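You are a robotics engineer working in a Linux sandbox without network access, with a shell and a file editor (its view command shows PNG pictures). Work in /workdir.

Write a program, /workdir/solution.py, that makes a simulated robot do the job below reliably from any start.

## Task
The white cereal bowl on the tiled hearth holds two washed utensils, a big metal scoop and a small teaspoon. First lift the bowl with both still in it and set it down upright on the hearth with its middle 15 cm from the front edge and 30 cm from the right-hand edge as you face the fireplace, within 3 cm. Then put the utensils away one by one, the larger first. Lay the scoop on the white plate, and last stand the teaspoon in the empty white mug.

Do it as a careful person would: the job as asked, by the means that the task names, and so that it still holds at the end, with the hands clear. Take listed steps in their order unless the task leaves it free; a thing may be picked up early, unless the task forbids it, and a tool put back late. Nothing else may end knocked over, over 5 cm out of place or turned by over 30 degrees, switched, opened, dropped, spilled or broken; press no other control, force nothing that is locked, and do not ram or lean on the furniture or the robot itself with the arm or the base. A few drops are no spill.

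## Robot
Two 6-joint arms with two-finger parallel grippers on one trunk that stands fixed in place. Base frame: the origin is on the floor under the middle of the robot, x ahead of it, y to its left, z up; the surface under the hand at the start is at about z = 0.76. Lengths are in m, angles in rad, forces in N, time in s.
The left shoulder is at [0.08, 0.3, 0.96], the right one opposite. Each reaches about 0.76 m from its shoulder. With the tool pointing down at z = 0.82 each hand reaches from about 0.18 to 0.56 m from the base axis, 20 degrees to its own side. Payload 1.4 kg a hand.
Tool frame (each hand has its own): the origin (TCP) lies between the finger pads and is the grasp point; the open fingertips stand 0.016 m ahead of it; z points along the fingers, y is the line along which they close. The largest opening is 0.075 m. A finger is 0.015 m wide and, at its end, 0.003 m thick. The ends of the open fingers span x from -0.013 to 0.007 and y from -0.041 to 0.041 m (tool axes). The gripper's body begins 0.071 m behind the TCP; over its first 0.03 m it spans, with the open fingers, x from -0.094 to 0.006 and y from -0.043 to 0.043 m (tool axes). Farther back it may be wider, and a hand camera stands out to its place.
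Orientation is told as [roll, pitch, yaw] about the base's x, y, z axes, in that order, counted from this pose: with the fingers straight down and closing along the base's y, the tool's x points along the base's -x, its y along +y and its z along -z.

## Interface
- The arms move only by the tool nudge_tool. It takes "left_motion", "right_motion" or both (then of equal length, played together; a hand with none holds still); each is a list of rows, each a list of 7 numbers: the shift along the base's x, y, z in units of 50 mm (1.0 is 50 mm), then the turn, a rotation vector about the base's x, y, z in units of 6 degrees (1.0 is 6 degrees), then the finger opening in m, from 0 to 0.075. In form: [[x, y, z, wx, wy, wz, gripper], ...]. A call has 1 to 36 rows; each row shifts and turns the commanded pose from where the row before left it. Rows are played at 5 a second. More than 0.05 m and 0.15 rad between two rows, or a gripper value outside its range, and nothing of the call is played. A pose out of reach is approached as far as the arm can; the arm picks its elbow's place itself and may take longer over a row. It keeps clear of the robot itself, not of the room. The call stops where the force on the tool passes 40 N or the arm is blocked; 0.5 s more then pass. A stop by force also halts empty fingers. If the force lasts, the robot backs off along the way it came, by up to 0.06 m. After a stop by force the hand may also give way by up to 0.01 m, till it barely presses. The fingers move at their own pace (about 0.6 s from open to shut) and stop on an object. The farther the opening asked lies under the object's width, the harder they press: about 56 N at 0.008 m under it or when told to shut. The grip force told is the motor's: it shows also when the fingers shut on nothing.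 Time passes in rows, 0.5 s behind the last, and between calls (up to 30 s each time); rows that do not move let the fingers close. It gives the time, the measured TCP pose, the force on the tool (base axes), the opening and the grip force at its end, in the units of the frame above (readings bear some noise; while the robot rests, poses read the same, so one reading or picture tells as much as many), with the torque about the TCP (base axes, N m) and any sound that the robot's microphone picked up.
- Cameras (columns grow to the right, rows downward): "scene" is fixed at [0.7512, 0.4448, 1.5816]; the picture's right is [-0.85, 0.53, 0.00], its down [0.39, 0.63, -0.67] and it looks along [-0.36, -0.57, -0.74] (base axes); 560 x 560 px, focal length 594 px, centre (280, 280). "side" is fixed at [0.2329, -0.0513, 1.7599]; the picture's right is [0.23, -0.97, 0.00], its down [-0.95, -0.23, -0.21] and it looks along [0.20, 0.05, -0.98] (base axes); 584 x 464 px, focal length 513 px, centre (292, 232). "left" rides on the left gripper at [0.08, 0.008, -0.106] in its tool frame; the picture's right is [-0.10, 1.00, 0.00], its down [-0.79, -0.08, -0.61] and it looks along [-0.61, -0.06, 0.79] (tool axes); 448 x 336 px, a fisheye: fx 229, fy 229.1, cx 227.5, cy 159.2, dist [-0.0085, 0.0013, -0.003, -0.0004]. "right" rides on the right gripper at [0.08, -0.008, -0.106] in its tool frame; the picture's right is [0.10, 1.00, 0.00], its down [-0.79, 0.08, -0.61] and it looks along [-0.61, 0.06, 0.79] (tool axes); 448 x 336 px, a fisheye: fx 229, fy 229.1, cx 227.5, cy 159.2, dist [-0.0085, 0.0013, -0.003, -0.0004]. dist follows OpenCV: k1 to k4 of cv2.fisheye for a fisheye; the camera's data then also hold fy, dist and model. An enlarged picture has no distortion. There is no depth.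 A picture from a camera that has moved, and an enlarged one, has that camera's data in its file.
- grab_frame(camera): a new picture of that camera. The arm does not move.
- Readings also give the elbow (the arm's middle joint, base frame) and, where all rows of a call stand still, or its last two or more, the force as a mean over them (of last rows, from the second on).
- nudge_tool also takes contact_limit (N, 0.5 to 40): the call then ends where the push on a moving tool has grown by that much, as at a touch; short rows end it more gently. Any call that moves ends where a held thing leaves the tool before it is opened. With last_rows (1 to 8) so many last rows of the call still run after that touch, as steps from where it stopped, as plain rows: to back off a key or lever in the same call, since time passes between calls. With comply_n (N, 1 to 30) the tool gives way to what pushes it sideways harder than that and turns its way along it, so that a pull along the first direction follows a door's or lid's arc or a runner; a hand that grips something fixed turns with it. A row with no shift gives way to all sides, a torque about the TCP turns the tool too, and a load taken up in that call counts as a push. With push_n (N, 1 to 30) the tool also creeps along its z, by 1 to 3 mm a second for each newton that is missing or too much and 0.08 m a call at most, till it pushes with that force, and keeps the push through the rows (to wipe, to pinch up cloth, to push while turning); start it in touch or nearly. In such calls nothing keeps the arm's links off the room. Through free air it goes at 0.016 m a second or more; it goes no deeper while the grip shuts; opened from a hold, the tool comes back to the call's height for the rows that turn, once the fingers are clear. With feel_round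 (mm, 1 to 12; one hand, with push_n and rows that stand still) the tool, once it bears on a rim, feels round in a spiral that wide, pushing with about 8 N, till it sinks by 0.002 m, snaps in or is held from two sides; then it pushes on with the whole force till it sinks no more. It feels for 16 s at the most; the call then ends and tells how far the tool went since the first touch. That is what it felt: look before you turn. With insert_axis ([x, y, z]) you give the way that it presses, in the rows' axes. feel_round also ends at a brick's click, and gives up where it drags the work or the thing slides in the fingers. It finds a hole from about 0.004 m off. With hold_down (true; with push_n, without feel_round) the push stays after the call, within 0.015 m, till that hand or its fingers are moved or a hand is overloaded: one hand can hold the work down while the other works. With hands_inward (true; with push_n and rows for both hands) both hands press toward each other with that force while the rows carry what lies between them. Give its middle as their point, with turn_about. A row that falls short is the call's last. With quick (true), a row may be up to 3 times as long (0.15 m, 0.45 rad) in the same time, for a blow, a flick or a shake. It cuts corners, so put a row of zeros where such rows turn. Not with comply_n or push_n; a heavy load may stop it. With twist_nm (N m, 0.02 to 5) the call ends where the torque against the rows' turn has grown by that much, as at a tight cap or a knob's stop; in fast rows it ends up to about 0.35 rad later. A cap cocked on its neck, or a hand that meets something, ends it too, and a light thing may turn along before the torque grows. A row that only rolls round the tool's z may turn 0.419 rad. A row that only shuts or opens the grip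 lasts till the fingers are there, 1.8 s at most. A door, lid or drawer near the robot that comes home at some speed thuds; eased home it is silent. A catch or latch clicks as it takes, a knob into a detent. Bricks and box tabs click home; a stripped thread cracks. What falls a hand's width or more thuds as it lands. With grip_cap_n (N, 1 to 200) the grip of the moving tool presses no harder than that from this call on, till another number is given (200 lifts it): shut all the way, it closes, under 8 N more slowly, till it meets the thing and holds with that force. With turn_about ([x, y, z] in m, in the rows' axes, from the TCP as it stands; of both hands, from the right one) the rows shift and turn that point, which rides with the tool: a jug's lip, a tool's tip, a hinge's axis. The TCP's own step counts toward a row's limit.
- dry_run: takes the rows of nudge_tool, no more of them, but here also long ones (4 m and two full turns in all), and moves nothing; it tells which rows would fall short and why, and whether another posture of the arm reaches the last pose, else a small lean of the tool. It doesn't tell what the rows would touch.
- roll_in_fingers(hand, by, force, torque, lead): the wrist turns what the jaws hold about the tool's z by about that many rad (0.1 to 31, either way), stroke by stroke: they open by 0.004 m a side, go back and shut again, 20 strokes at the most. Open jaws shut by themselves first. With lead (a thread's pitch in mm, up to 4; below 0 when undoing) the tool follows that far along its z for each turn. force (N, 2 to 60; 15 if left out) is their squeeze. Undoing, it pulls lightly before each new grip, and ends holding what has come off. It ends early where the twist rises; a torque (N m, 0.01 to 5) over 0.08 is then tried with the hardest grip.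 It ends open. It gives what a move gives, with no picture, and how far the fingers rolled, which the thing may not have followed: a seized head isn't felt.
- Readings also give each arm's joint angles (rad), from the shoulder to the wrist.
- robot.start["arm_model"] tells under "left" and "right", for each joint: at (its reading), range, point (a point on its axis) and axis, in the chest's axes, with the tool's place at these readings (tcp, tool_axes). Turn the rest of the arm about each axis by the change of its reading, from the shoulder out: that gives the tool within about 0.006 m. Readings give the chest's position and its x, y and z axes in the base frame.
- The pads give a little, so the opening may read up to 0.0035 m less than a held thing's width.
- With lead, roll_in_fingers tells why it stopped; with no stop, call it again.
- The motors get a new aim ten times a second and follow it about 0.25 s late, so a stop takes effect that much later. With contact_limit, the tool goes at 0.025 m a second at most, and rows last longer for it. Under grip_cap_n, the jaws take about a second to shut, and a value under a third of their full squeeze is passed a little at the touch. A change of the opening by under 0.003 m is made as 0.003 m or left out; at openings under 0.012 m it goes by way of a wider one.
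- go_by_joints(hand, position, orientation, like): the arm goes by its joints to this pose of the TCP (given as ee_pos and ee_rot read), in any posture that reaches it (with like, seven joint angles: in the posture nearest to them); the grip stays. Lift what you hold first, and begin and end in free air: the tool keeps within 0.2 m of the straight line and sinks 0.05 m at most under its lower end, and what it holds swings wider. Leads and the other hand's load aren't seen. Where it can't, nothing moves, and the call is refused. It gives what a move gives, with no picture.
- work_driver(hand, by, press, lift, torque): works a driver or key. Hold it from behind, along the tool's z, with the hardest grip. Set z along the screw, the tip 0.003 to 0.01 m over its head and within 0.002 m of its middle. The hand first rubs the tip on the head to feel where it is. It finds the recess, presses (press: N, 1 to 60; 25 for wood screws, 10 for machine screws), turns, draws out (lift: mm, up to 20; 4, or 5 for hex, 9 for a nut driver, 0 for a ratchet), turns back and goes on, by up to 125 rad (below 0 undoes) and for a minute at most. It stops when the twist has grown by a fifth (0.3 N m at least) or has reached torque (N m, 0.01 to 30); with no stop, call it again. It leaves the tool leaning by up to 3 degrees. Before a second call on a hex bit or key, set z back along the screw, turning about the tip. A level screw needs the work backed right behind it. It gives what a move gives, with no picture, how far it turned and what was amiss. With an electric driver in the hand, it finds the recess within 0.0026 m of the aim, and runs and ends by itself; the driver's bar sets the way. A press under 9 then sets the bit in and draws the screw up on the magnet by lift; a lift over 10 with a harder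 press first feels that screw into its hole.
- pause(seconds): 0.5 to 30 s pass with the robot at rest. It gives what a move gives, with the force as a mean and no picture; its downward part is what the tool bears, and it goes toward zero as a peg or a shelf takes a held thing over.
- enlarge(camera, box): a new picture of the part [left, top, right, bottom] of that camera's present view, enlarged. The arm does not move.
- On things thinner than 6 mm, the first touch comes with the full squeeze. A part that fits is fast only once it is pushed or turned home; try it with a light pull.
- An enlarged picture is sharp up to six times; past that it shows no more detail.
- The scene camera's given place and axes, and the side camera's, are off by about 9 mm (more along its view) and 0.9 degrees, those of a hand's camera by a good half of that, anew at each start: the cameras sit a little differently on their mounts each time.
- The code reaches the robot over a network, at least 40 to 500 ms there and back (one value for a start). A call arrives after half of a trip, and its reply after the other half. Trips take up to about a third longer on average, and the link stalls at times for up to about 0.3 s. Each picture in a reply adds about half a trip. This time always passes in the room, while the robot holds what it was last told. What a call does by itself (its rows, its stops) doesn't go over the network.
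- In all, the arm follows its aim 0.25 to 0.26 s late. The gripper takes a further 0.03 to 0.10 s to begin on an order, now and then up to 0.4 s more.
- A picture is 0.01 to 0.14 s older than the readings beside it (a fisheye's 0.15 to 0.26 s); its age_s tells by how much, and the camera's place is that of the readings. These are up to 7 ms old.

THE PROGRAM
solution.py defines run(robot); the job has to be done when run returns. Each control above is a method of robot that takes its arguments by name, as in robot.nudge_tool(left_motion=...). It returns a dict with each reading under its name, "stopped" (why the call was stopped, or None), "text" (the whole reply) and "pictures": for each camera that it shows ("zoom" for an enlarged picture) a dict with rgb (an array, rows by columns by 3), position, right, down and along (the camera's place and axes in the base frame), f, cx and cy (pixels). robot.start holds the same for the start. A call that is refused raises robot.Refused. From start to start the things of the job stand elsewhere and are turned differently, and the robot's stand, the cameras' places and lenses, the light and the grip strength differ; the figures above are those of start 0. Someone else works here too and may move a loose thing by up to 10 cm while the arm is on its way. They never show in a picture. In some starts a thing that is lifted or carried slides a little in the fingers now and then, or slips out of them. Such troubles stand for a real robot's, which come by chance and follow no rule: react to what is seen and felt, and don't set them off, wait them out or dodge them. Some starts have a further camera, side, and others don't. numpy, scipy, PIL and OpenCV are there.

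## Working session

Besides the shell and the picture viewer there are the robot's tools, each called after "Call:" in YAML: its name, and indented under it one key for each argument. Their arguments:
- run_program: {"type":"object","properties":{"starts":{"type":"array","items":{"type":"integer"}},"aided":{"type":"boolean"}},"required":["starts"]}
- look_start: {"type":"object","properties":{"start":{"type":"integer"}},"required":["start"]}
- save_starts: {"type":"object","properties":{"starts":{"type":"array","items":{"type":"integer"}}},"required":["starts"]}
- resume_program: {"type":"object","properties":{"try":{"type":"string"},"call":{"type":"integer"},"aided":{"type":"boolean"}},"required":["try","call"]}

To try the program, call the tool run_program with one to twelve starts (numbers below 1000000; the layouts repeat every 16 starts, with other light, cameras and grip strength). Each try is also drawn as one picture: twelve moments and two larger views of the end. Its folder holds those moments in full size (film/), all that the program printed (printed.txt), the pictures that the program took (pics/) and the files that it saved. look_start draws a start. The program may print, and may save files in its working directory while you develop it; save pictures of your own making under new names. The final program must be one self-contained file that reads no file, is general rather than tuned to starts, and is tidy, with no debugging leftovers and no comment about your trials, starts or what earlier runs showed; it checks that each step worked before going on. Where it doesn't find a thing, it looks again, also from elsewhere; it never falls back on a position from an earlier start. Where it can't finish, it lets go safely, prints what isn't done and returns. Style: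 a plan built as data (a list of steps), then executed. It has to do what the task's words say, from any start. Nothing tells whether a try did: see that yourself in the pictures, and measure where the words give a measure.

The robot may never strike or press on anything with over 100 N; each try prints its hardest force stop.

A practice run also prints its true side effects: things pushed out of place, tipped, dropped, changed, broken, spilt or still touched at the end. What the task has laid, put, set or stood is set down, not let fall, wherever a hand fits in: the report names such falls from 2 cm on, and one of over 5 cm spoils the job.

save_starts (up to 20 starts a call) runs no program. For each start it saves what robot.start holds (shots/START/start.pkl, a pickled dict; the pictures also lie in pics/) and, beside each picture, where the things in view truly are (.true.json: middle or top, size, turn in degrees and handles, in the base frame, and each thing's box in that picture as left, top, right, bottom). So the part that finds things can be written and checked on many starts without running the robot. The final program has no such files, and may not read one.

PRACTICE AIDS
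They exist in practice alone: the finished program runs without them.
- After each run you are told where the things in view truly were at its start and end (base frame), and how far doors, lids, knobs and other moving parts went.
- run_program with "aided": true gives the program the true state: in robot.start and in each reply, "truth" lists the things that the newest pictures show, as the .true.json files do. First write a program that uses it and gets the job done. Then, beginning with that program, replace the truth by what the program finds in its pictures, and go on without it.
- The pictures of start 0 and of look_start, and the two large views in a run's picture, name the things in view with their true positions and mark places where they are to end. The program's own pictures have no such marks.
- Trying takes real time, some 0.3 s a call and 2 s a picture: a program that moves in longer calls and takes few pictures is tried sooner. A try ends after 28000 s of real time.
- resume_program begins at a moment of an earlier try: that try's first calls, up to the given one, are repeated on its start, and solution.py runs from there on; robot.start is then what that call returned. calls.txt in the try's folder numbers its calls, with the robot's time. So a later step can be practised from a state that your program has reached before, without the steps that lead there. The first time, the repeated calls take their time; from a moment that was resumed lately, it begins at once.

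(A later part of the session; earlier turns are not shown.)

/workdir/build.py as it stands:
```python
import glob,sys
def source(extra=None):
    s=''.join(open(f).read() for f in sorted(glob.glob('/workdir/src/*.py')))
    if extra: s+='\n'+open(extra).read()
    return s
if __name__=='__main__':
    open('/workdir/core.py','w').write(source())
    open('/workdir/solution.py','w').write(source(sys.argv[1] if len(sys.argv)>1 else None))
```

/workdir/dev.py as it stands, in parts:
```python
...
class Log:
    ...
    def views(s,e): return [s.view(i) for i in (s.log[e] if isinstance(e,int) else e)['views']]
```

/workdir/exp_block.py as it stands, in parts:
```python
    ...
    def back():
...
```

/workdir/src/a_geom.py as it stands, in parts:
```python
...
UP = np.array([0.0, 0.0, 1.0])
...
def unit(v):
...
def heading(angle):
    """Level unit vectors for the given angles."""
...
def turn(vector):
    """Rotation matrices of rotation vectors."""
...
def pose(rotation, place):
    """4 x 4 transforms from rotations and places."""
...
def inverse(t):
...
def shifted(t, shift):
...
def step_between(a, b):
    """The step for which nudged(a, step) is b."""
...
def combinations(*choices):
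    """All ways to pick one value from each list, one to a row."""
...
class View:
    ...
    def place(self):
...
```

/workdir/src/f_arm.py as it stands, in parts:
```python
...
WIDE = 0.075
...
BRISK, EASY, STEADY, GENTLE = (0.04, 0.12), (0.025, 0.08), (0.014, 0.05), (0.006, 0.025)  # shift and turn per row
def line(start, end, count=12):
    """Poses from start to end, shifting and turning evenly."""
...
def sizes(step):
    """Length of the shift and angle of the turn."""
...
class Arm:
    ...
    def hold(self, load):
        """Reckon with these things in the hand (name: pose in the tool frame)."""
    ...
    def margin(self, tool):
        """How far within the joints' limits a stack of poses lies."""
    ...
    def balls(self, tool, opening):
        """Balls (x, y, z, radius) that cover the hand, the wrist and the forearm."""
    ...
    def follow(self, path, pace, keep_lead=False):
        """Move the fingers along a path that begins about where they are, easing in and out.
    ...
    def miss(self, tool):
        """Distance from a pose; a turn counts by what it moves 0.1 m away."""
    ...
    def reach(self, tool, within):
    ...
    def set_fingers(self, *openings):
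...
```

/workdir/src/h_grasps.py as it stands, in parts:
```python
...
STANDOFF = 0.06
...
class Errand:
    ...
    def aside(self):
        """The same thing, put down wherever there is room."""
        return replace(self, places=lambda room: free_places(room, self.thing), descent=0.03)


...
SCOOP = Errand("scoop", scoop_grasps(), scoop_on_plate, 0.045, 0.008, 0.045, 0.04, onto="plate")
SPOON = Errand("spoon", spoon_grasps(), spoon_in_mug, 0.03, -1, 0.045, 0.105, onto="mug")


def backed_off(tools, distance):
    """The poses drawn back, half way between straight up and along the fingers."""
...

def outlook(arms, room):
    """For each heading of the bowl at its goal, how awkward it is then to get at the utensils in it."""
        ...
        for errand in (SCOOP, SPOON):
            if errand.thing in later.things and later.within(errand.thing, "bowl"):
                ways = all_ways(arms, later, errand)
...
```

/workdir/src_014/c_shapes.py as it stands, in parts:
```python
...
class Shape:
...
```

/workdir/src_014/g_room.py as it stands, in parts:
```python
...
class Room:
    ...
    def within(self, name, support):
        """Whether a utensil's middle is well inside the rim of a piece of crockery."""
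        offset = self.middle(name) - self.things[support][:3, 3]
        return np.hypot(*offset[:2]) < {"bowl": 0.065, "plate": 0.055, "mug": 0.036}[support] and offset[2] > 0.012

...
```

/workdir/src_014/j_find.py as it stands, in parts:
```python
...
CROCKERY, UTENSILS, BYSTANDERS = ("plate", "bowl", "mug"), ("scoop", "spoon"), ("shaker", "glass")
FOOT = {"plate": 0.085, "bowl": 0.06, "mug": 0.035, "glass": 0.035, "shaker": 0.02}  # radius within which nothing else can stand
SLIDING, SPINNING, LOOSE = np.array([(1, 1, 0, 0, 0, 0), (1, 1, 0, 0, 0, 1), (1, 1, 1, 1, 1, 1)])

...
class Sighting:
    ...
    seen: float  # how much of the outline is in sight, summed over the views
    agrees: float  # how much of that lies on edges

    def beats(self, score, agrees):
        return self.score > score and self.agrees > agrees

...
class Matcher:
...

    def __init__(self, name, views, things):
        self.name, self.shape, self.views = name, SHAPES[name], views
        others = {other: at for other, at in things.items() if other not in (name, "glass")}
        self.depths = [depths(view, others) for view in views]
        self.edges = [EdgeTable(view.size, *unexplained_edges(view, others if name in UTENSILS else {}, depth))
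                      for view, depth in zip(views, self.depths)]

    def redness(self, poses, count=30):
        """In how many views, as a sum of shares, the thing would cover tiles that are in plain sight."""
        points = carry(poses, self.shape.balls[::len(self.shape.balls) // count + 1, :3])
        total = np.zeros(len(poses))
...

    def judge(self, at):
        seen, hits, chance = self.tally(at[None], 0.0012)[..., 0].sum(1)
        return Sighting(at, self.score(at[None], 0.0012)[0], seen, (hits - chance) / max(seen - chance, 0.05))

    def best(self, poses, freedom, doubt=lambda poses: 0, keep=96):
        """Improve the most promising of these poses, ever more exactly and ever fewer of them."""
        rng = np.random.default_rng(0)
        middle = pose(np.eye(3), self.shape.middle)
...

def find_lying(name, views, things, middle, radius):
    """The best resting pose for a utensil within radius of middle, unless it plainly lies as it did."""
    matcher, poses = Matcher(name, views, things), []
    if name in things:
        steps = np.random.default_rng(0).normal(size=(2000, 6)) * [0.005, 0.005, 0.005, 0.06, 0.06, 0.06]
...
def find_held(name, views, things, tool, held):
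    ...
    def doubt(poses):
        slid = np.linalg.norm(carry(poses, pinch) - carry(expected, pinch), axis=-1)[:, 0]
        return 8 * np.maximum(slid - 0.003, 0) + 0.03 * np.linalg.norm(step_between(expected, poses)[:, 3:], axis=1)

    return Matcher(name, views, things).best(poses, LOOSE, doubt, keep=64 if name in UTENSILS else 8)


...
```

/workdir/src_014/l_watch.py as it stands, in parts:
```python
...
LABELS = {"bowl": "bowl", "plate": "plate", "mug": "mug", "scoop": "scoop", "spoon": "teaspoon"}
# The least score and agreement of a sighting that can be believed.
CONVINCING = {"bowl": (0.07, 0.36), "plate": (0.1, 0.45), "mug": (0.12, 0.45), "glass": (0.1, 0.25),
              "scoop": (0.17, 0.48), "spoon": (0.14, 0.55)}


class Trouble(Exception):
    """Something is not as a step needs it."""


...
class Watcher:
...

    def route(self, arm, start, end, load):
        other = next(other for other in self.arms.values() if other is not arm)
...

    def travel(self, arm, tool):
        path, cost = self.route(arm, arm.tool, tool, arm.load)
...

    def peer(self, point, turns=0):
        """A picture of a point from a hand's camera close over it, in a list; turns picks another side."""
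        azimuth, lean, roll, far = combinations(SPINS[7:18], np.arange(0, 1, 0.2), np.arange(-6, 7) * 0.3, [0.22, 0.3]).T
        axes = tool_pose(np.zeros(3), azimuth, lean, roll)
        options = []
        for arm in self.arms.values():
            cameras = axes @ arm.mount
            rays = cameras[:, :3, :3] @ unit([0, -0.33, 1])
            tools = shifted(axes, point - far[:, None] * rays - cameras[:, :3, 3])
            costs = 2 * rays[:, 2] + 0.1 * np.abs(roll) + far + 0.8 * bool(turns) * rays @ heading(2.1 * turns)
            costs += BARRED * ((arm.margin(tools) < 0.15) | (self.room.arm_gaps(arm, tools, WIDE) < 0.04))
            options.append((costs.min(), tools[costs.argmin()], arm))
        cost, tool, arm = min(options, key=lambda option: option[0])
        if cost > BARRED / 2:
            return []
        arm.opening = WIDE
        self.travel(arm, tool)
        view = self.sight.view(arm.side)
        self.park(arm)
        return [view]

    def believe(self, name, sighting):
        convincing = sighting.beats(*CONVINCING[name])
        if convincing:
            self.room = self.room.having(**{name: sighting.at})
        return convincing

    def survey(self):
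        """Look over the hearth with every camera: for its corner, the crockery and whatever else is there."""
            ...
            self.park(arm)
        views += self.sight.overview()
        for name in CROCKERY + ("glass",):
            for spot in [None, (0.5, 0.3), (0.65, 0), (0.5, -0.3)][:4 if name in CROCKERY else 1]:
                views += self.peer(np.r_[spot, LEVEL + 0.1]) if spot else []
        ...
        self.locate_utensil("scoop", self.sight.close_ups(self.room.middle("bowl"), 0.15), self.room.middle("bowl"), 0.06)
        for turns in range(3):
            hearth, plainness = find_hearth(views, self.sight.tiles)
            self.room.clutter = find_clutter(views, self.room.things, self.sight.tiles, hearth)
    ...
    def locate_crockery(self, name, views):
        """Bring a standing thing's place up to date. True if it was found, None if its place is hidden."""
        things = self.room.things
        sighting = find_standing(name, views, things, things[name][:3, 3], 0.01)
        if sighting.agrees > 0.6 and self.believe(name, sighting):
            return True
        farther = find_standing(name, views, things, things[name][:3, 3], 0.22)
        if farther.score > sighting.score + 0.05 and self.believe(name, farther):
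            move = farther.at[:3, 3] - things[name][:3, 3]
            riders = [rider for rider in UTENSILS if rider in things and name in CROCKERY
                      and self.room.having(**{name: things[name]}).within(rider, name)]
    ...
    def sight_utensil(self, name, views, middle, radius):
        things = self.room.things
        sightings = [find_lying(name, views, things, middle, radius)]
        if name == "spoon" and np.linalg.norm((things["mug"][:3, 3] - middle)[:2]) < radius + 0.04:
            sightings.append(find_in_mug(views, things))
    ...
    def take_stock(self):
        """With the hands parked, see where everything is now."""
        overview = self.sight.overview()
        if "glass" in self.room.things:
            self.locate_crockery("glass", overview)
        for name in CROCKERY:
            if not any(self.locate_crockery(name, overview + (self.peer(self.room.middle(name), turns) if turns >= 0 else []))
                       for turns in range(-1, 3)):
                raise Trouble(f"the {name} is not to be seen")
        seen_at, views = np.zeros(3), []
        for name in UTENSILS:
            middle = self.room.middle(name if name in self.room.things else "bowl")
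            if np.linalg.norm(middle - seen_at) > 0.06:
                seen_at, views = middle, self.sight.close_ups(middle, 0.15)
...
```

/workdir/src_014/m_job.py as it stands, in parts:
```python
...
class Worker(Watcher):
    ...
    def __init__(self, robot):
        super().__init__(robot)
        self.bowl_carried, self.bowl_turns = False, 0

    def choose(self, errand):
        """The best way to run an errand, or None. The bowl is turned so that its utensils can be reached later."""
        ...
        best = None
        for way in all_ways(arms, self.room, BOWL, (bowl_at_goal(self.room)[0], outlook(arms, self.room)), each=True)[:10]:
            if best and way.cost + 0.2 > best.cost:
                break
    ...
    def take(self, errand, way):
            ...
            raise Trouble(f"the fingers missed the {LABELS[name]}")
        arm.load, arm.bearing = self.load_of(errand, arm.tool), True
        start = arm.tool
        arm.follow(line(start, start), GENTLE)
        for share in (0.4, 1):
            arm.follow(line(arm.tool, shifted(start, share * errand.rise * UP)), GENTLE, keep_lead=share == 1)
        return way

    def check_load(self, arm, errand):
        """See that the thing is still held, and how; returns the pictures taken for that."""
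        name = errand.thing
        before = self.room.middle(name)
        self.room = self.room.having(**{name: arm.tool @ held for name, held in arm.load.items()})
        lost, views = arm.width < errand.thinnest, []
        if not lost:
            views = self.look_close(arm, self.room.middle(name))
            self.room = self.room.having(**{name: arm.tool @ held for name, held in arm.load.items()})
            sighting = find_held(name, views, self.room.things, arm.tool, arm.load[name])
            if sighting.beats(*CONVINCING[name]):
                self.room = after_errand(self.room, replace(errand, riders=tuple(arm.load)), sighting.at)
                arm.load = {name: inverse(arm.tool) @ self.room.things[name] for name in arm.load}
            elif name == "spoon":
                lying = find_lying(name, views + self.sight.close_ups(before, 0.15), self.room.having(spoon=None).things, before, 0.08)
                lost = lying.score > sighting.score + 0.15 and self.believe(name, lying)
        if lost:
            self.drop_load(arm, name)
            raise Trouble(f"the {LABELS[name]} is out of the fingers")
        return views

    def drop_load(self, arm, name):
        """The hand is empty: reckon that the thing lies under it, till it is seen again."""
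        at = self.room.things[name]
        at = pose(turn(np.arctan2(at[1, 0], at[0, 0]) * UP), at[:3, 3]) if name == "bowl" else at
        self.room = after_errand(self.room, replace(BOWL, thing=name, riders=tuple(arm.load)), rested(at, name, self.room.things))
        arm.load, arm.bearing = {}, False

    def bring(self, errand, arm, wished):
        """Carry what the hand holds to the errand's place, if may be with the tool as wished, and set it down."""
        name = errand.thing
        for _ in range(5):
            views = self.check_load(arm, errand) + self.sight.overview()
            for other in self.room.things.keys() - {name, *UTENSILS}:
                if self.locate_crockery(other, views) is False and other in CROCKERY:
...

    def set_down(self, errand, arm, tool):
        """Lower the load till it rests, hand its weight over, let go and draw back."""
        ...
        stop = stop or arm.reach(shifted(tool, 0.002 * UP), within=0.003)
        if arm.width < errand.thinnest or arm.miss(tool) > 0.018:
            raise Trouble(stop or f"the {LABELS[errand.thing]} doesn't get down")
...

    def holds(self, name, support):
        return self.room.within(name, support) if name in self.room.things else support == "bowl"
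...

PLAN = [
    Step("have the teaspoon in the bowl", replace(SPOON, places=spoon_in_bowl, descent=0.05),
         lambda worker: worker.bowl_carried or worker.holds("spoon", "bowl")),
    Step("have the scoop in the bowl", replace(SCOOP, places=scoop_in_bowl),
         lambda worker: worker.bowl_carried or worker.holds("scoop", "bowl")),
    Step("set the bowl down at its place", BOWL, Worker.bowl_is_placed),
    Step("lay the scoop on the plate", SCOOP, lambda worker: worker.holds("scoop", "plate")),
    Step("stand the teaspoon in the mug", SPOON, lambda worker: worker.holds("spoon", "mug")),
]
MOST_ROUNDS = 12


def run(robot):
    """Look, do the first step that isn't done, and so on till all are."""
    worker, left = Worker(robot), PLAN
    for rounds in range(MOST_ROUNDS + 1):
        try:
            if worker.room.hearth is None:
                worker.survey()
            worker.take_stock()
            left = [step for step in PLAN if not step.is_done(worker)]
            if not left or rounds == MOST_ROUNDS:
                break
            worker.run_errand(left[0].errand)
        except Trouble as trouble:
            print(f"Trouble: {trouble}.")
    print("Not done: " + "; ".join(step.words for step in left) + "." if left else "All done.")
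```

```bash
cd /workdir && cat > ed.py <<'E'
def sub(f,a,b):
    f='/workdir/src/'+f; s=open(f).read(); assert s.count(a)==1,(f,a,s.count(a)); open(f,'w').write(s.replace(a,b))
def between(f,a,b,new):
    f='/workdir/src/'+f; s=open(f).read(); assert s.count(a)==1,(f,a,s.count(a)); i=s.index(a); j=s.index(b,i) if b else len(s); open(f,'w').write(s[:i]+new+s[j:])
E
python - <<'E'
from ed import *
f='j_find.py'
sub(f,'''FOOT = {"plate": 0.085, "bowl": 0.06, "mug": 0.035, "glass": 0.035, "shaker": 0.02}  # radius within which nothing else can stand
''','''FOOT = {"plate": 0.085, "bowl": 0.06, "mug": 0.035, "glass": 0.035, "shaker": 0.02}  # radius kept free of others
''')
sub(f,'''    agrees: float  # how much of that lies on edges
''','''    agrees: float  # how much of that lies on edges
    second: float  # how much of the outline the second-best view bears out
''')
sub(f,'''    def __init__(self, name, views, things):
        self.name, self.shape, self.views = name, SHAPES[name], views
        others = {other: at for other, at in things.items() if other not in (name, "glass")}
        self.depths = [depths(view, others) for view in views]
''','''    def __init__(self, name, views, things, veils=()):
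        """The thing can show in front of other things, but not in front of those among veils."""
        self.name, self.shape, self.views = name, SHAPES[name], views
        others = {other: at for other, at in things.items() if other not in (name, "glass")}
        self.depths = [depths(view, others) for view in views]
''')
sub(f,'''                      for view, depth in zip(views, self.depths)]

''','''                      for view, depth in zip(views, self.depths)]
        for view, depth in zip(views, self.depths):
            depth[depths(view, {veil: things[veil] for veil in veils}) < 5] = 0

''')
between(f,'    def judge(self, at):','    def best(','''    def judge(self, at):
        tallies = self.tally(at[None], 0.0012)[..., 0]
        seen, hits, chance = tallies.sum(1)
        return Sighting(at, self.score(at[None], 0.0012)[0], seen, (hits - chance) / max(seen - chance, 0.05),
                        np.sort(np.r_[0, tallies[1] - tallies[2]])[-2])

''')
sub(f,'''def find_lying(name, views, things, middle, radius):
    """The best resting pose for a utensil within radius of middle, unless it plainly lies as it did."""
    matcher, poses = Matcher(name, views, things), []
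''','''def find_lying(name, views, things, middle, radius, veils=()):
    """The best resting pose for a utensil within radius of middle, unless it plainly lies as it did."""
    matcher, poses = Matcher(name, views, things, veils), []
''')
sub(f,'''        return 8 * np.maximum(slid - 0.003, 0) + 0.03 * np.linalg.norm(step_between(expected, poses)[:, 3:], axis=1)
''','''        swung = np.linalg.norm(poses[:, :3, 0] - expected[:3, 0], axis=1)
        return 8 * np.maximum(slid - 0.003, 0) + 0.12 * swung + 0.02 * sizes(step_between(expected, poses))[:, 1]
''')
E
python build.py; cat > t_veil.py <<'E'
from dev import *; from core import *; import sys; from t_re import err
for run in sys.argv[1:]:
    L=Log(run); n=0
    for k,e in enumerate(L.log):
        if e['tag']=='find_lying' and e['name']=='spoon' and Room().having(**e['things']).within('scoop','bowl') and n<2:
            n+=1; out=f"{run} {k} was {e['result'][0]:.2f}/{e['result'][2]:.2f} {err('spoon',e['at'],e)}"; th={a:b for a,b in e['things'].items() if a!='spoon'}
            for cams in (('scene','side'),('scene',)):
                r=find_lying('spoon',[v for v in L.views(e) if v.camera in cams],th,Room().having(**th).middle('bowl'),0.05,('scoop',))
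                out+=f" | {r.score:.2f}/{r.seen:.2f}/{r.agrees:.2f} {err('spoon',r.at,e)}"
            print(out,flush=True)
E
(OMP_NUM_THREADS=1 python t_veil.py 013_start0 014_start1 014_start10 014_start17 014_start3 > /tmp/a.txt & OMP_NUM_THREADS=1 python t_veil.py 014_start4 014_start6 014_start7 014_start9 > /tmp/b.txt; OMP_NUM_THREADS=1 python t_re.py held spoon 014_start17 014_start4 014_start7 014_start1 014_start9 >> /tmp/b.txt; wait); cat /tmp/a.txt /tmp/b.txt
```

```text
013_start0 20 was 0.34/0.71 (-13 -0 -13) yaw5 up0.40 | 0.25/0.45/0.83 (2 -2 -2) yaw-6 up-0.99 | 0.11/0.37/0.51 (-11 -41 -4) yaw-13 up0.59
013_start0 51 was 0.21/0.62 (-5 -21 -7) yaw13 up0.06 | 0.23/0.49/0.74 (-1 -5 -8) yaw0 up0.92 | 0.13/0.27/0.77 (1 -4 -10) yaw-7 up0.92
014_start1 22 was 0.27/0.76 (1 -2 3) yaw-4 up-1.00 | 0.25/0.84/0.55 (-5 -2 -7) yaw4 up0.98 | 0.13/0.25/0.82 (-6 0 -5) yaw-3 up0.98
014_start1 63 was 0.24/0.73 (-4 -1 -4) yaw1 up1.00 | 0.24/0.46/0.77 (-2 -3 3) yaw-3 up-1.00 | 0.10/0.17/0.84 (-15 5 -5) yaw-171 up0.99
014_start10 23 was 0.30/0.78 (-2 -4 1) yaw2 up1.00 | 0.30/0.58/0.80 (-1 -3 -2) yaw1 up1.00 | 0.19/0.38/0.75 (-21 23 -25) yaw12 up0.96
014_start10 63 was 0.24/0.37 (41 -8 13) yaw13 up0.80 | 0.23/0.40/0.83 (4 -8 -5) yaw-8 up0.99 | 0.11/0.32/0.59 (16 -42 2) yaw139 up0.78
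014_start17 22 was 0.35/0.68 (-7 -0 5) yaw7 up-1.00 | 0.33/0.79/0.67 (-5 -2 -3) yaw4 up-0.98 | 0.11/0.20/0.83 (-16 -4 -8) yaw12 up0.90
014_start17 64 was 0.24/0.51 (-10 10 11) yaw16 up-0.92 | 0.23/0.98/0.44 (-15 10 0) yaw17 up0.80 | 0.13/0.28/0.65 (-20 5 -5) yaw-167 up0.85
014_start3 22 was 0.37/0.80 (0 -1 -8) yaw-1 up0.91 | 0.29/0.77/0.70 (-4 4 -11) yaw-0 up0.87 | 0.21/0.48/0.77 (-11 25 -22) yaw15 up0.95
014_start3 81 was 0.24/0.85 (-3 -4 1) yaw3 up-0.97 | 0.24/0.40/0.87 (-3 -4 -0) yaw3 up0.98 | 0.13/0.22/0.85 (-8 9 -17) yaw-2 up0.95
014_start4 20 was 0.28/0.43 (41 17 12) yaw8 up-0.80 | 0.27/0.48/0.86 (-3 -1 -1) yaw1 up1.00 | 0.14/0.26/0.87 (-5 6 -5) yaw0 up1.00
014_start4 55 was 0.29/0.55 (38 -38 6) yaw14 up0.80 | 0.22/0.82/0.47 (-5 6 -2) yaw10 up-0.88 | 0.09/0.16/0.85 (-6 4 -13) yaw4 up-0.94
014_start6 22 was 0.19/0.62 (41 16 -2) yaw8 up0.83 | 0.15/0.30/0.71 (-6 -2 -5) yaw4 up0.97 | 0.11/0.46/0.45 (-22 -45 -2) yaw-167 up-0.46
014_start6 108 was 0.42/0.50 (11 51 28) yaw16 up-0.78 | 0.21/0.43/0.77 (-4 -7 -5) yaw8 up-0.88 | 0.20/0.39/0.70 (9 37 -14) yaw-22 up-0.71
014_start7 22 was 0.26/0.80 (-9 -2 -7) yaw7 up0.98 | 0.28/0.49/0.85 (-6 -2 1) yaw4 up-1.00 | 0.14/0.26/0.87 (-4 7 -5) yaw-1 up0.98
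014_start7 60 was 0.30/0.74 (-11 -7 -7) yaw12 up0.96 | 0.30/0.61/0.74 (-10 -7 -7) yaw12 up0.97 | 0.23/0.40/0.84 (-15 -1 -5) yaw13 up-1.00
014_start9 22 was 0.31/0.87 (1 -2 -6) yaw-4 up0.99 | 0.31/0.53/0.87 (1 -2 -4) yaw-3 up0.99 | 0.15/0.25/0.93 (-6 13 -18) yaw-3 up0.95
014_start9 64 was 0.32/0.81 (-1 -3 -5) yaw-1 up0.99 | 0.33/0.57/0.84 (-1 -2 -2) yaw-0 up1.00 | 0.15/0.26/0.83 (-8 3 -9) yaw6 up0.84
014_start17 123 held spoon was 0.23 0.45 0.77 (6 2 -27) yaw17 up0.24 | now 0.19 0.37 0.83 (2 2 -13) yaw10 up0.21 2.4s
014_start17 130 held spoon was 0.18 0.64 0.54 (-4 0 2) yaw8 up0.01 | now 0.18 0.64 0.54 (-4 0 2) yaw8 up0.02 2.5s
014_start4 137 held spoon was 0.64 1.39 0.72 (-3 -1 -1) yaw-2 up0.74 | now 0.58 1.41 0.66 (-5 3 7) yaw-0 up-0.68 2.5s
014_start4 142 held spoon was 0.02 1.61 0.21 (-28 484 146) yaw-49 up0.32 | now -0.01 1.45 0.16 (-38 472 140) yaw-54 up0.01 2.6s
014_start4 164 held spoon was 0.60 1.08 0.81 (-3 -2 -0) yaw-2 up0.76 | now 0.59 1.08 0.80 (-3 -2 -0) yaw-2 up0.76 2.5s
014_start4 169 held spoon was 0.41 1.06 0.68 (-1 2 1) yaw-41 up-0.02 | now 0.41 1.05 0.69 (-1 2 1) yaw-42 up-0.02 2.6s
014_start7 118 held spoon was 0.45 0.82 0.80 (-3 -1 0) yaw1 up0.98 | now 0.45 0.82 0.80 (-3 -1 -1) yaw1 up0.98 2.5s
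014_start7 125 held spoon was 0.22 0.63 0.67 (-3 -1 0) yaw-18 up-0.06 | now 0.23 0.62 0.69 (-3 -4 1) yaw-19 up-0.02 2.5s
014_start1 118 held spoon was 0.51 0.88 0.88 (-3 -1 -1) yaw-2 up0.96 | now 0.51 0.87 0.88 (-3 -1 -1) yaw-2 up0.96 2.5s
014_start1 125 held spoon was 0.24 0.72 0.56 (-1 -0 -2) yaw-22 up0.21 | now 0.25 0.71 0.58 (-3 1 -1) yaw-21 up0.18 2.5s
014_start9 120 held spoon was 0.47 0.82 0.87 (-3 -0 -2) yaw2 up0.96 | now 0.47 0.82 0.87 (-3 -0 -2) yaw2 up0.96 2.4s
014_start9 127 held spoon was 0.25 0.70 0.66 (-2 0 -2) yaw-5 up0.21 | now 0.25 0.70 0.67 (-2 1 -2) yaw-6 up0.20 2.5s
```

```bash
cd /workdir && python - <<'E'
from ed import *
f='j_find.py'
sub(f,'''        return 8 * np.maximum(slid - 0.003, 0) + 0.12 * swung + 0.02 * sizes(step_between(expected, poses))[:, 1]
''','''        off_pads = SHAPES[name].distance(np.eye(4), (inverse(poses) @ tool)[:, :3, 3]) - 0.017
        return (8 * np.maximum(slid - 0.003, 0) + 40 * np.maximum(off_pads, 0) + 0.12 * swung
                + 0.02 * sizes(step_between(expected, poses))[:, 1])
''')
sub(f,'''    return Matcher(name, views, things).best(poses, LOOSE, doubt, keep=64 if name in UTENSILS else 8)
''','''    sighting = Matcher(name, views, things).best(poses, LOOSE, doubt, keep=64 if name in UTENSILS else 8)
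    return replace(sighting, score=sighting.score - doubt(sighting.at[None])[0])
''')
f='l_watch.py'
between(f,'# The least score and agreement','class Trouble','''# The least score and agreement of a sighting that can be believed.
CONVINCING = {"bowl": (0.07, 0.36), "plate": (0.1, 0.45), "mug": (0.12, 0.45), "glass": (0.08, 0.33),
              "shaker": (0.17, 0.42), "scoop": (0.17, 0.48), "spoon": (0.14, 0.55)}
CONVINCING_HELD = {"bowl": (0.04, 0.36), "scoop": (0.1, 0.45), "spoon": (0.08, 0.45)}
IN_REACH = (0.75, 0), 0.6  # middle and half the side of the square in which things are looked for


''')
between(f,'    def route(self, arm','    def travel','''    def other_balls(self, arm):
        other = next(other for other in self.arms.values() if other is not arm)
        return other.balls(other.tool, WIDE)

    def route(self, arm, start, end, load):
        finder = level_route if "bowl" in load else free_route
        return finder(arm, self.room.having(**dict.fromkeys(load)), start, end, load, self.other_balls(arm))

''')
between(f,'    def peer(self','    def believe','''    def peer(self, point, turns=0):
        """A picture of a point from an empty hand's camera close by, in a list; turns picks another side."""
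        azimuth, lean, roll, far = combinations(SPINS[6:19], np.arange(0, 1.1, 0.2), np.arange(-6, 7) * 0.3,
                                                [0.22, 0.3]).T
        axes = tool_pose(np.zeros(3), azimuth, lean, roll)
        options = []
        for arm in (arm for arm in self.arms.values() if not arm.load):
            cameras, spare = axes @ arm.mount, self.other_balls(arm)
            rays = cameras[:, :3, :3] @ unit([0, -0.33, 1])
            tools = shifted(axes, point - far[:, None] * rays - cameras[:, :3, 3])
            costs = 2 * rays[:, 2] + 0.1 * np.abs(roll) + far + 0.8 * bool(turns) * rays @ heading(2.1 * turns)
            for ahead in np.linspace(0.05, 0.2, 6):
                gaps = np.linalg.norm((point - ahead * rays)[:, None] - spare[:, :3], axis=-1) - spare[:, 3]
                costs += 30 * np.maximum(0.035 - gaps.min(1), 0)
            costs += BARRED * ((arm.margin(tools) < 0.15) | (self.room.arm_gaps(arm, tools, WIDE, spare) < 0.04))
            options.append((costs.min(), tools[costs.argmin()], arm))
        cost, tool, arm = min(options, key=lambda option: option[0])
        if cost > BARRED / 2:
            return []
        arm.opening, views = WIDE, []
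        with contextlib.suppress(Trouble):
            self.travel(arm, tool)
            views.append(self.sight.view(arm.side))
        self.park(arm)
        return views

''')
between(f,'        views += self.sight.overview()\n        for name in CROCKERY','        for turns in range(3):\n            hearth','''        overview = self.sight.overview()
        views += overview
        for name in CROCKERY:
            if not any(self.discover(name, views + (self.peer(np.r_[spot, LEVEL + 0.1]) if spot else []))
                       for spot in (None, (0.5, 0.3), (0.65, 0), (0.5, -0.3))):
                raise Trouble(f"the {name} is not to be seen")
        self.discover("shaker", views)
        self.discover("glass", overview)  # it shows too faintly to the hands' cameras
        bowl = self.room.middle("bowl")
        self.locate_utensil("scoop", self.sight.close_ups(bowl, 0.15), bowl, 0.06)
''')
sub(f,'''    def survey(self):''','''    def discover(self, name, views):
        """Look for a standing thing all over the hearth."""
        sighting = find_standing(name, views, self.room.things, *IN_REACH)
        plain = sighting.score > 2 * CONVINCING[name][0]
        if plain:
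            self.room = self.room.having(**{name: sighting.at})
        return plain

    def survey(self):''')
sub(f,'''        if farther.score > sighting.score + 0.05 and self.believe(name, farther):''','''        if farther.score > max(sighting.score + 0.05, 1.5 * CONVINCING[name][0]) and self.believe(name, farther):''')
sub(f,'''        sightings = [find_lying(name, views, things, middle, radius)]
''','''        veils = ["scoop"] if name == "spoon" and self.room.within("scoop", "bowl") else []  # its gleams look alike
        sightings = [find_lying(name, views, things, middle, radius, veils)]
''')
sub(f,'''        if "glass" in self.room.things:
            self.locate_crockery("glass", overview)
''','''        for name in self.room.things.keys() & set(BYSTANDERS):
            self.locate_crockery(name, overview)
''')
sub('g_room.py','''        offset = self.middle(name) - self.things[support][:3, 3]
''','''        if name not in self.things or support not in self.things:
            return False
        offset = self.middle(name) - self.things[support][:3, 3]
''')
sub(f,'''if rider in things and name in CROCKERY''','''if name in CROCKERY''')
f='h_grasps.py'
sub(f,'''        return replace(self, places=lambda room: free_places(room, self.thing), descent=0.03)
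''','''        return replace(self, places=lambda room: free_places(room, self.thing), descent=0.03, onto=None)
''')
sub(f,'''onto="mug")
''','''onto="mug")
SCOOP_TO_BOWL = replace(SCOOP, places=scoop_in_bowl, onto="bowl")
SPOON_TO_BOWL = replace(SPOON, places=spoon_in_bowl, descent=0.05, onto="bowl")
''')
sub(f,'''            if errand.thing in later.things and later.within(errand.thing, "bowl"):''','''            if later.within(errand.thing, "bowl"):''')
sub(f,'''def outlook(arms, room):''','''def halfway(arms, first, errand):
    """The errand first, with its places rated by how well errand can be run from them."""
    def places(room):
        poses, costs = (part[:36] for part in first.places(room))
        later = [all_ways(arms, room.having(**{errand.thing: at}), errand) for at in poses]
        good = np.array([bool(ways) for ways in later], bool)
        return poses[good], costs[good] + [ways[0].cost for ways in later if ways]
    return replace(first, places=places)


def outlook(arms, room):''')

f='m_job.py'
between(f,'        self.bowl_carried, self.bowl_turns','    def choose','''        self.bowl_set_down = self.bowl_carried = False

''')
sub(f,'''        for way in all_ways(arms, self.room, BOWL, (bowl_at_goal(self.room)[0], outlook(arms, self.room)), each=True)[:10]:
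''','''        places = bowl_at_goal(self.room)[0], outlook(arms, self.room)
        for way in all_ways(arms, self.room, BOWL, places, each=True)[:10]:
''')
sub(f,'''        things = self.room.things
        riders = [name for name in errand.riders if name in things and self.room.within(name, errand.thing)]
        return {name: inverse(tool) @ things[name] for name in [errand.thing] + riders}
''','''        riders = [name for name in errand.riders if self.room.within(name, errand.thing)]
        return {name: inverse(tool) @ self.room.things[name] for name in [errand.thing] + riders}

    def note_load(self, arm):
        self.room = self.room.having(**{name: arm.tool @ held for name, held in arm.load.items()})
''')
between(f,'        arm.load, arm.bearing = self.load_of(errand, arm.tool), True','    def set_down','''        start = arm.tool
        arm.hold(self.load_of(errand, start))
        if not arm.follow(line(start, start), GENTLE):
            arm.reach(shifted(start, errand.rise * UP), within=0.008)
        return way

    def check_grip(self, errand, arm):
        if arm.dropped or arm.width < errand.thinnest:
            self.drop_load(arm, errand.thing)
            raise Trouble(f"the {LABELS[errand.thing]} is out of the fingers")

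    def drop_load(self, arm, name):
        """The hand is empty: reckon that the thing lies under it, till it is seen again."""
        self.note_load(arm)
        at = self.room.things[name]
        at = pose(turn(np.arctan2(at[1, 0], at[0, 0]) * UP), at[:3, 3]) if name == "bowl" else at
        errand = replace(BOWL, thing=name, riders=tuple(arm.load))
        self.room = after_errand(self.room, errand, rested(at, name, self.room.things))
        arm.hold({})

    def sight_load(self, errand, arm, views):
        """See how the thing sits in the fingers. Returns the sighting, if it can be believed."""
        name = errand.thing
        self.note_load(arm)
        sighting = find_held(name, views, self.room.things, arm.tool, arm.load[name])
        if not sighting.beats(*CONVINCING_HELD[name]):
            return None
        self.room = after_errand(self.room, replace(errand, riders=tuple(arm.load)), sighting.at)
        arm.load = {name: inverse(arm.tool) @ self.room.things[name] for name in arm.load}
        return sighting

    def look_round(self, errand, arm, arrived):
        """See how the load is held and where the crockery stands; in doubt, the other hand looks too.

        Returns what stays in doubt. Once arrived, it takes more to be sure of the load and of its place.
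        """
        name, before = errand.thing, self.room.middle(errand.thing)
        self.check_grip(errand, arm)
        self.note_load(arm)
        views, overview = self.look_close(arm, self.room.middle(name)), self.sight.overview()
        for turns in range(4):
            sighting = self.sight_load(errand, arm, views)
            unfelt = arm.width < 0.004 and name == "spoon"  # shut fingers don't tell whether they hold it
            if unfelt and not sighting and not turns:
                lying = self.sight_utensil(name, views + self.sight.close_ups(before, 0.15), before, 0.06)
                if lying.beats(0.3, 0.6):
                    arm.hold({})
                    self.believe(name, lying)
                    raise Trouble("the teaspoon is out of the fingers")
            found = {other: self.locate_crockery(other, views + overview)
                     for other in sorted(self.room.things.keys() - {name, *UTENSILS})}
            missed = [other for other in CROCKERY if found.get(other) is False] + [name] * (unfelt and not sighting)
            vague = [errand.onto] * (not found.get(errand.onto, True))
            vague += [name] * (not sighting or name == "spoon" and sighting.second < 0.07)
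            wanted = missed + vague * arrived
            if not wanted or turns == 3:
                return missed
            views += self.peer(self.room.middle(wanted[0]), turns)

    def bring(self, errand, arm, wished=None):
        """Carry what the hand holds to the errand's place, if may be with the tool as wished, and set it down."""
        name, taken = errand.thing, inverse(arm.load[errand.thing])
        for _ in range(5):
            arrived = wished is not None and arm.miss(shifted(wished, errand.descent * UP)) < 0.04
            missed = self.look_round(errand, arm, arrived)
            if missed and errand.onto:
                raise Trouble(f"the {LABELS[missed[0]]} is not to be seen")
            # A bowl that has drooped in the fingers rights itself again as it is set down.
            grasps = line(inverse(arm.load[name]), taken, 3)[:3 if name == "bowl" else 1]
            places, costs = errand.places(self.room.having(**dict.fromkeys(arm.load)))
            if wished is not None:
                costs = costs + (60 if name == "bowl" else 25) * apart(wished, places @ grasps[0])
            held = replace(errand, riders=tuple(arm.load), roomy=0.0)
            ways = best_ways(arm, self.room, held, grasps, np.arange(len(grasps)), places, costs)
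            if not ways:
                raise Trouble(f"the {LABELS[name]} can't be put down as it is held")
            wished = ways[0].place @ ways[0].grasp
            above = shifted(wished, errand.descent * UP)
            if arrived and arm.miss(above) < 0.03:
                return self.set_down(errand, arm, wished)
            self.travel(arm, above)
        raise Trouble(f"the {LABELS[name]} doesn't get to its place")

''')
between(f,'        if arm.width < errand.thinnest or arm.miss(tool)','    def holds','''        self.check_grip(errand, arm)
        if arm.miss(tool) > 0.018:
            raise Trouble(stop or f"the {LABELS[errand.thing]} doesn't get down")
        arm.bearing = False
        arm.follow(line(arm.tool, tool), GENTLE)
        self.let_go(errand, arm)

    def let_go(self, errand, arm):
        self.note_load(arm)
        if "bowl" in arm.load:
            self.drop_load(arm, "bowl")
        arm.hold({})
        arm.set_fingers(*np.minimum(arm.width + np.array([0.004, 0.008, 1]), errand.opening))
        arm.follow(line(arm.tool, backed_off(arm.tool, STANDOFF)), STEADY)

    def unburden(self, errand, arm):
        """After trouble, put down whatever the hand still holds, and draw back."""
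        name = errand.thing
        with contextlib.suppress(Trouble):
            if arm.load:
                self.note_load(arm)
                if self.room.load_gaps(arm.tool, arm.load, floor=True) < 0.01 or errand.onto == "mug":
                    arm.reach(shifted(arm.tool, errand.descent * UP), within=0.01)
                return self.bring(errand.aside(), arm)
        if arm.load:
            arm.bearing = False
            down = rested(arm.tool @ arm.load[name], name, self.room.things) @ inverse(arm.load[name])
            arm.follow(line(arm.tool, down), GENTLE)
        self.let_go(errand, arm)

    def detours(self, errand):
        """What can be done first where no grasp suits both ends of an errand: the thing is laid down handier."""
        arms, in_bowl = self.arms.values(), self.room.within(errand.thing, "bowl")
        if errand is BOWL:
            return [BOWL.aside()]
        return ([halfway(arms, SPOON_TO_BOWL, errand)] * (errand is SPOON and in_bowl)
                + [halfway(arms, errand.aside(), errand)] + [BOWL] * in_bowl)

    def run_errand(self, wanted):
        for errand in [wanted] + self.detours(wanted):
            way = self.choose(errand)
            if way:
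                break
        else:
            raise Trouble(f"neither hand can take the {LABELS[wanted.thing]}")
        try:
            way = self.take(errand, way)
            self.bring(errand, way.arm, way.place @ way.grasp)
            self.bowl_set_down = errand is BOWL
        except (Trouble, self.robot.Refused):
            self.unburden(errand, way.arm)
            raise
        finally:
            self.park(way.arm)

    def review(self):
        """See how things stand. The bowl counts as carried once it was set down with both utensils in it."""
        if self.room.hearth is None:
            self.survey()
        self.take_stock()
        self.bowl_carried |= self.bowl_set_down and all(self.holds(name, "bowl") for name in UTENSILS)
        self.bowl_set_down = False

''')
between(f,'PLAN = [',None,'''PLAN = [
    Step("have the teaspoon in the bowl", SPOON_TO_BOWL,
         lambda worker: worker.bowl_carried or worker.holds("spoon", "bowl")),
    Step("have the scoop in the bowl", SCOOP_TO_BOWL,
         lambda worker: worker.bowl_carried or worker.holds("scoop", "bowl")),
    Step("set the bowl down at its place", BOWL, Worker.bowl_is_placed),
    Step("lay the scoop on the plate", SCOOP, lambda worker: worker.holds("scoop", "plate")),
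    Step("stand the teaspoon in the mug", SPOON, lambda worker: worker.holds("spoon", "mug")),
]
MOST_ROUNDS, MOST_TROUBLES_IN_A_ROW = 14, 5


def run(robot):
    """Look, do the first step that isn't done, and so on till all are."""
    worker, left, troubles = Worker(robot), PLAN, 0
    for rounds in range(MOST_ROUNDS + 1):
        try:
            worker.review()
            left = [step for step in PLAN if not step.is_done(worker)]
            if not left or rounds == MOST_ROUNDS:
                break
            worker.run_errand(left[0].errand)
            troubles = 0
        except (Trouble, robot.Refused) as trouble:
            print(f"Trouble: {trouble}.")
            troubles += 1
            if troubles == MOST_TROUBLES_IN_A_ROW:
                break
    print("Not done: " + "; ".join(step.words for step in left) + "." if left else "All done.")
''')
E
sed -n '/def unburden/,/def detours/p' src/m_job.py
```

```text
    def unburden(self, errand, arm):
        """After trouble, put down whatever the hand still holds, and draw back."""
        name = errand.thing
        with contextlib.suppress(Trouble):
            if arm.load:
                self.note_load(arm)
                if self.room.load_gaps(arm.tool, arm.load, floor=True) < 0.01 or errand.onto == "mug":
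                    arm.reach(shifted(arm.tool, errand.descent * UP), within=0.01)
                return self.bring(errand.aside(), arm)
        if arm.load:
            arm.bearing = False
            down = rested(arm.tool @ arm.load[name], name, self.room.things) @ inverse(arm.load[name])
            arm.follow(line(arm.tool, down), GENTLE)
        self.let_go(errand, arm)

    def detours(self, errand):
```

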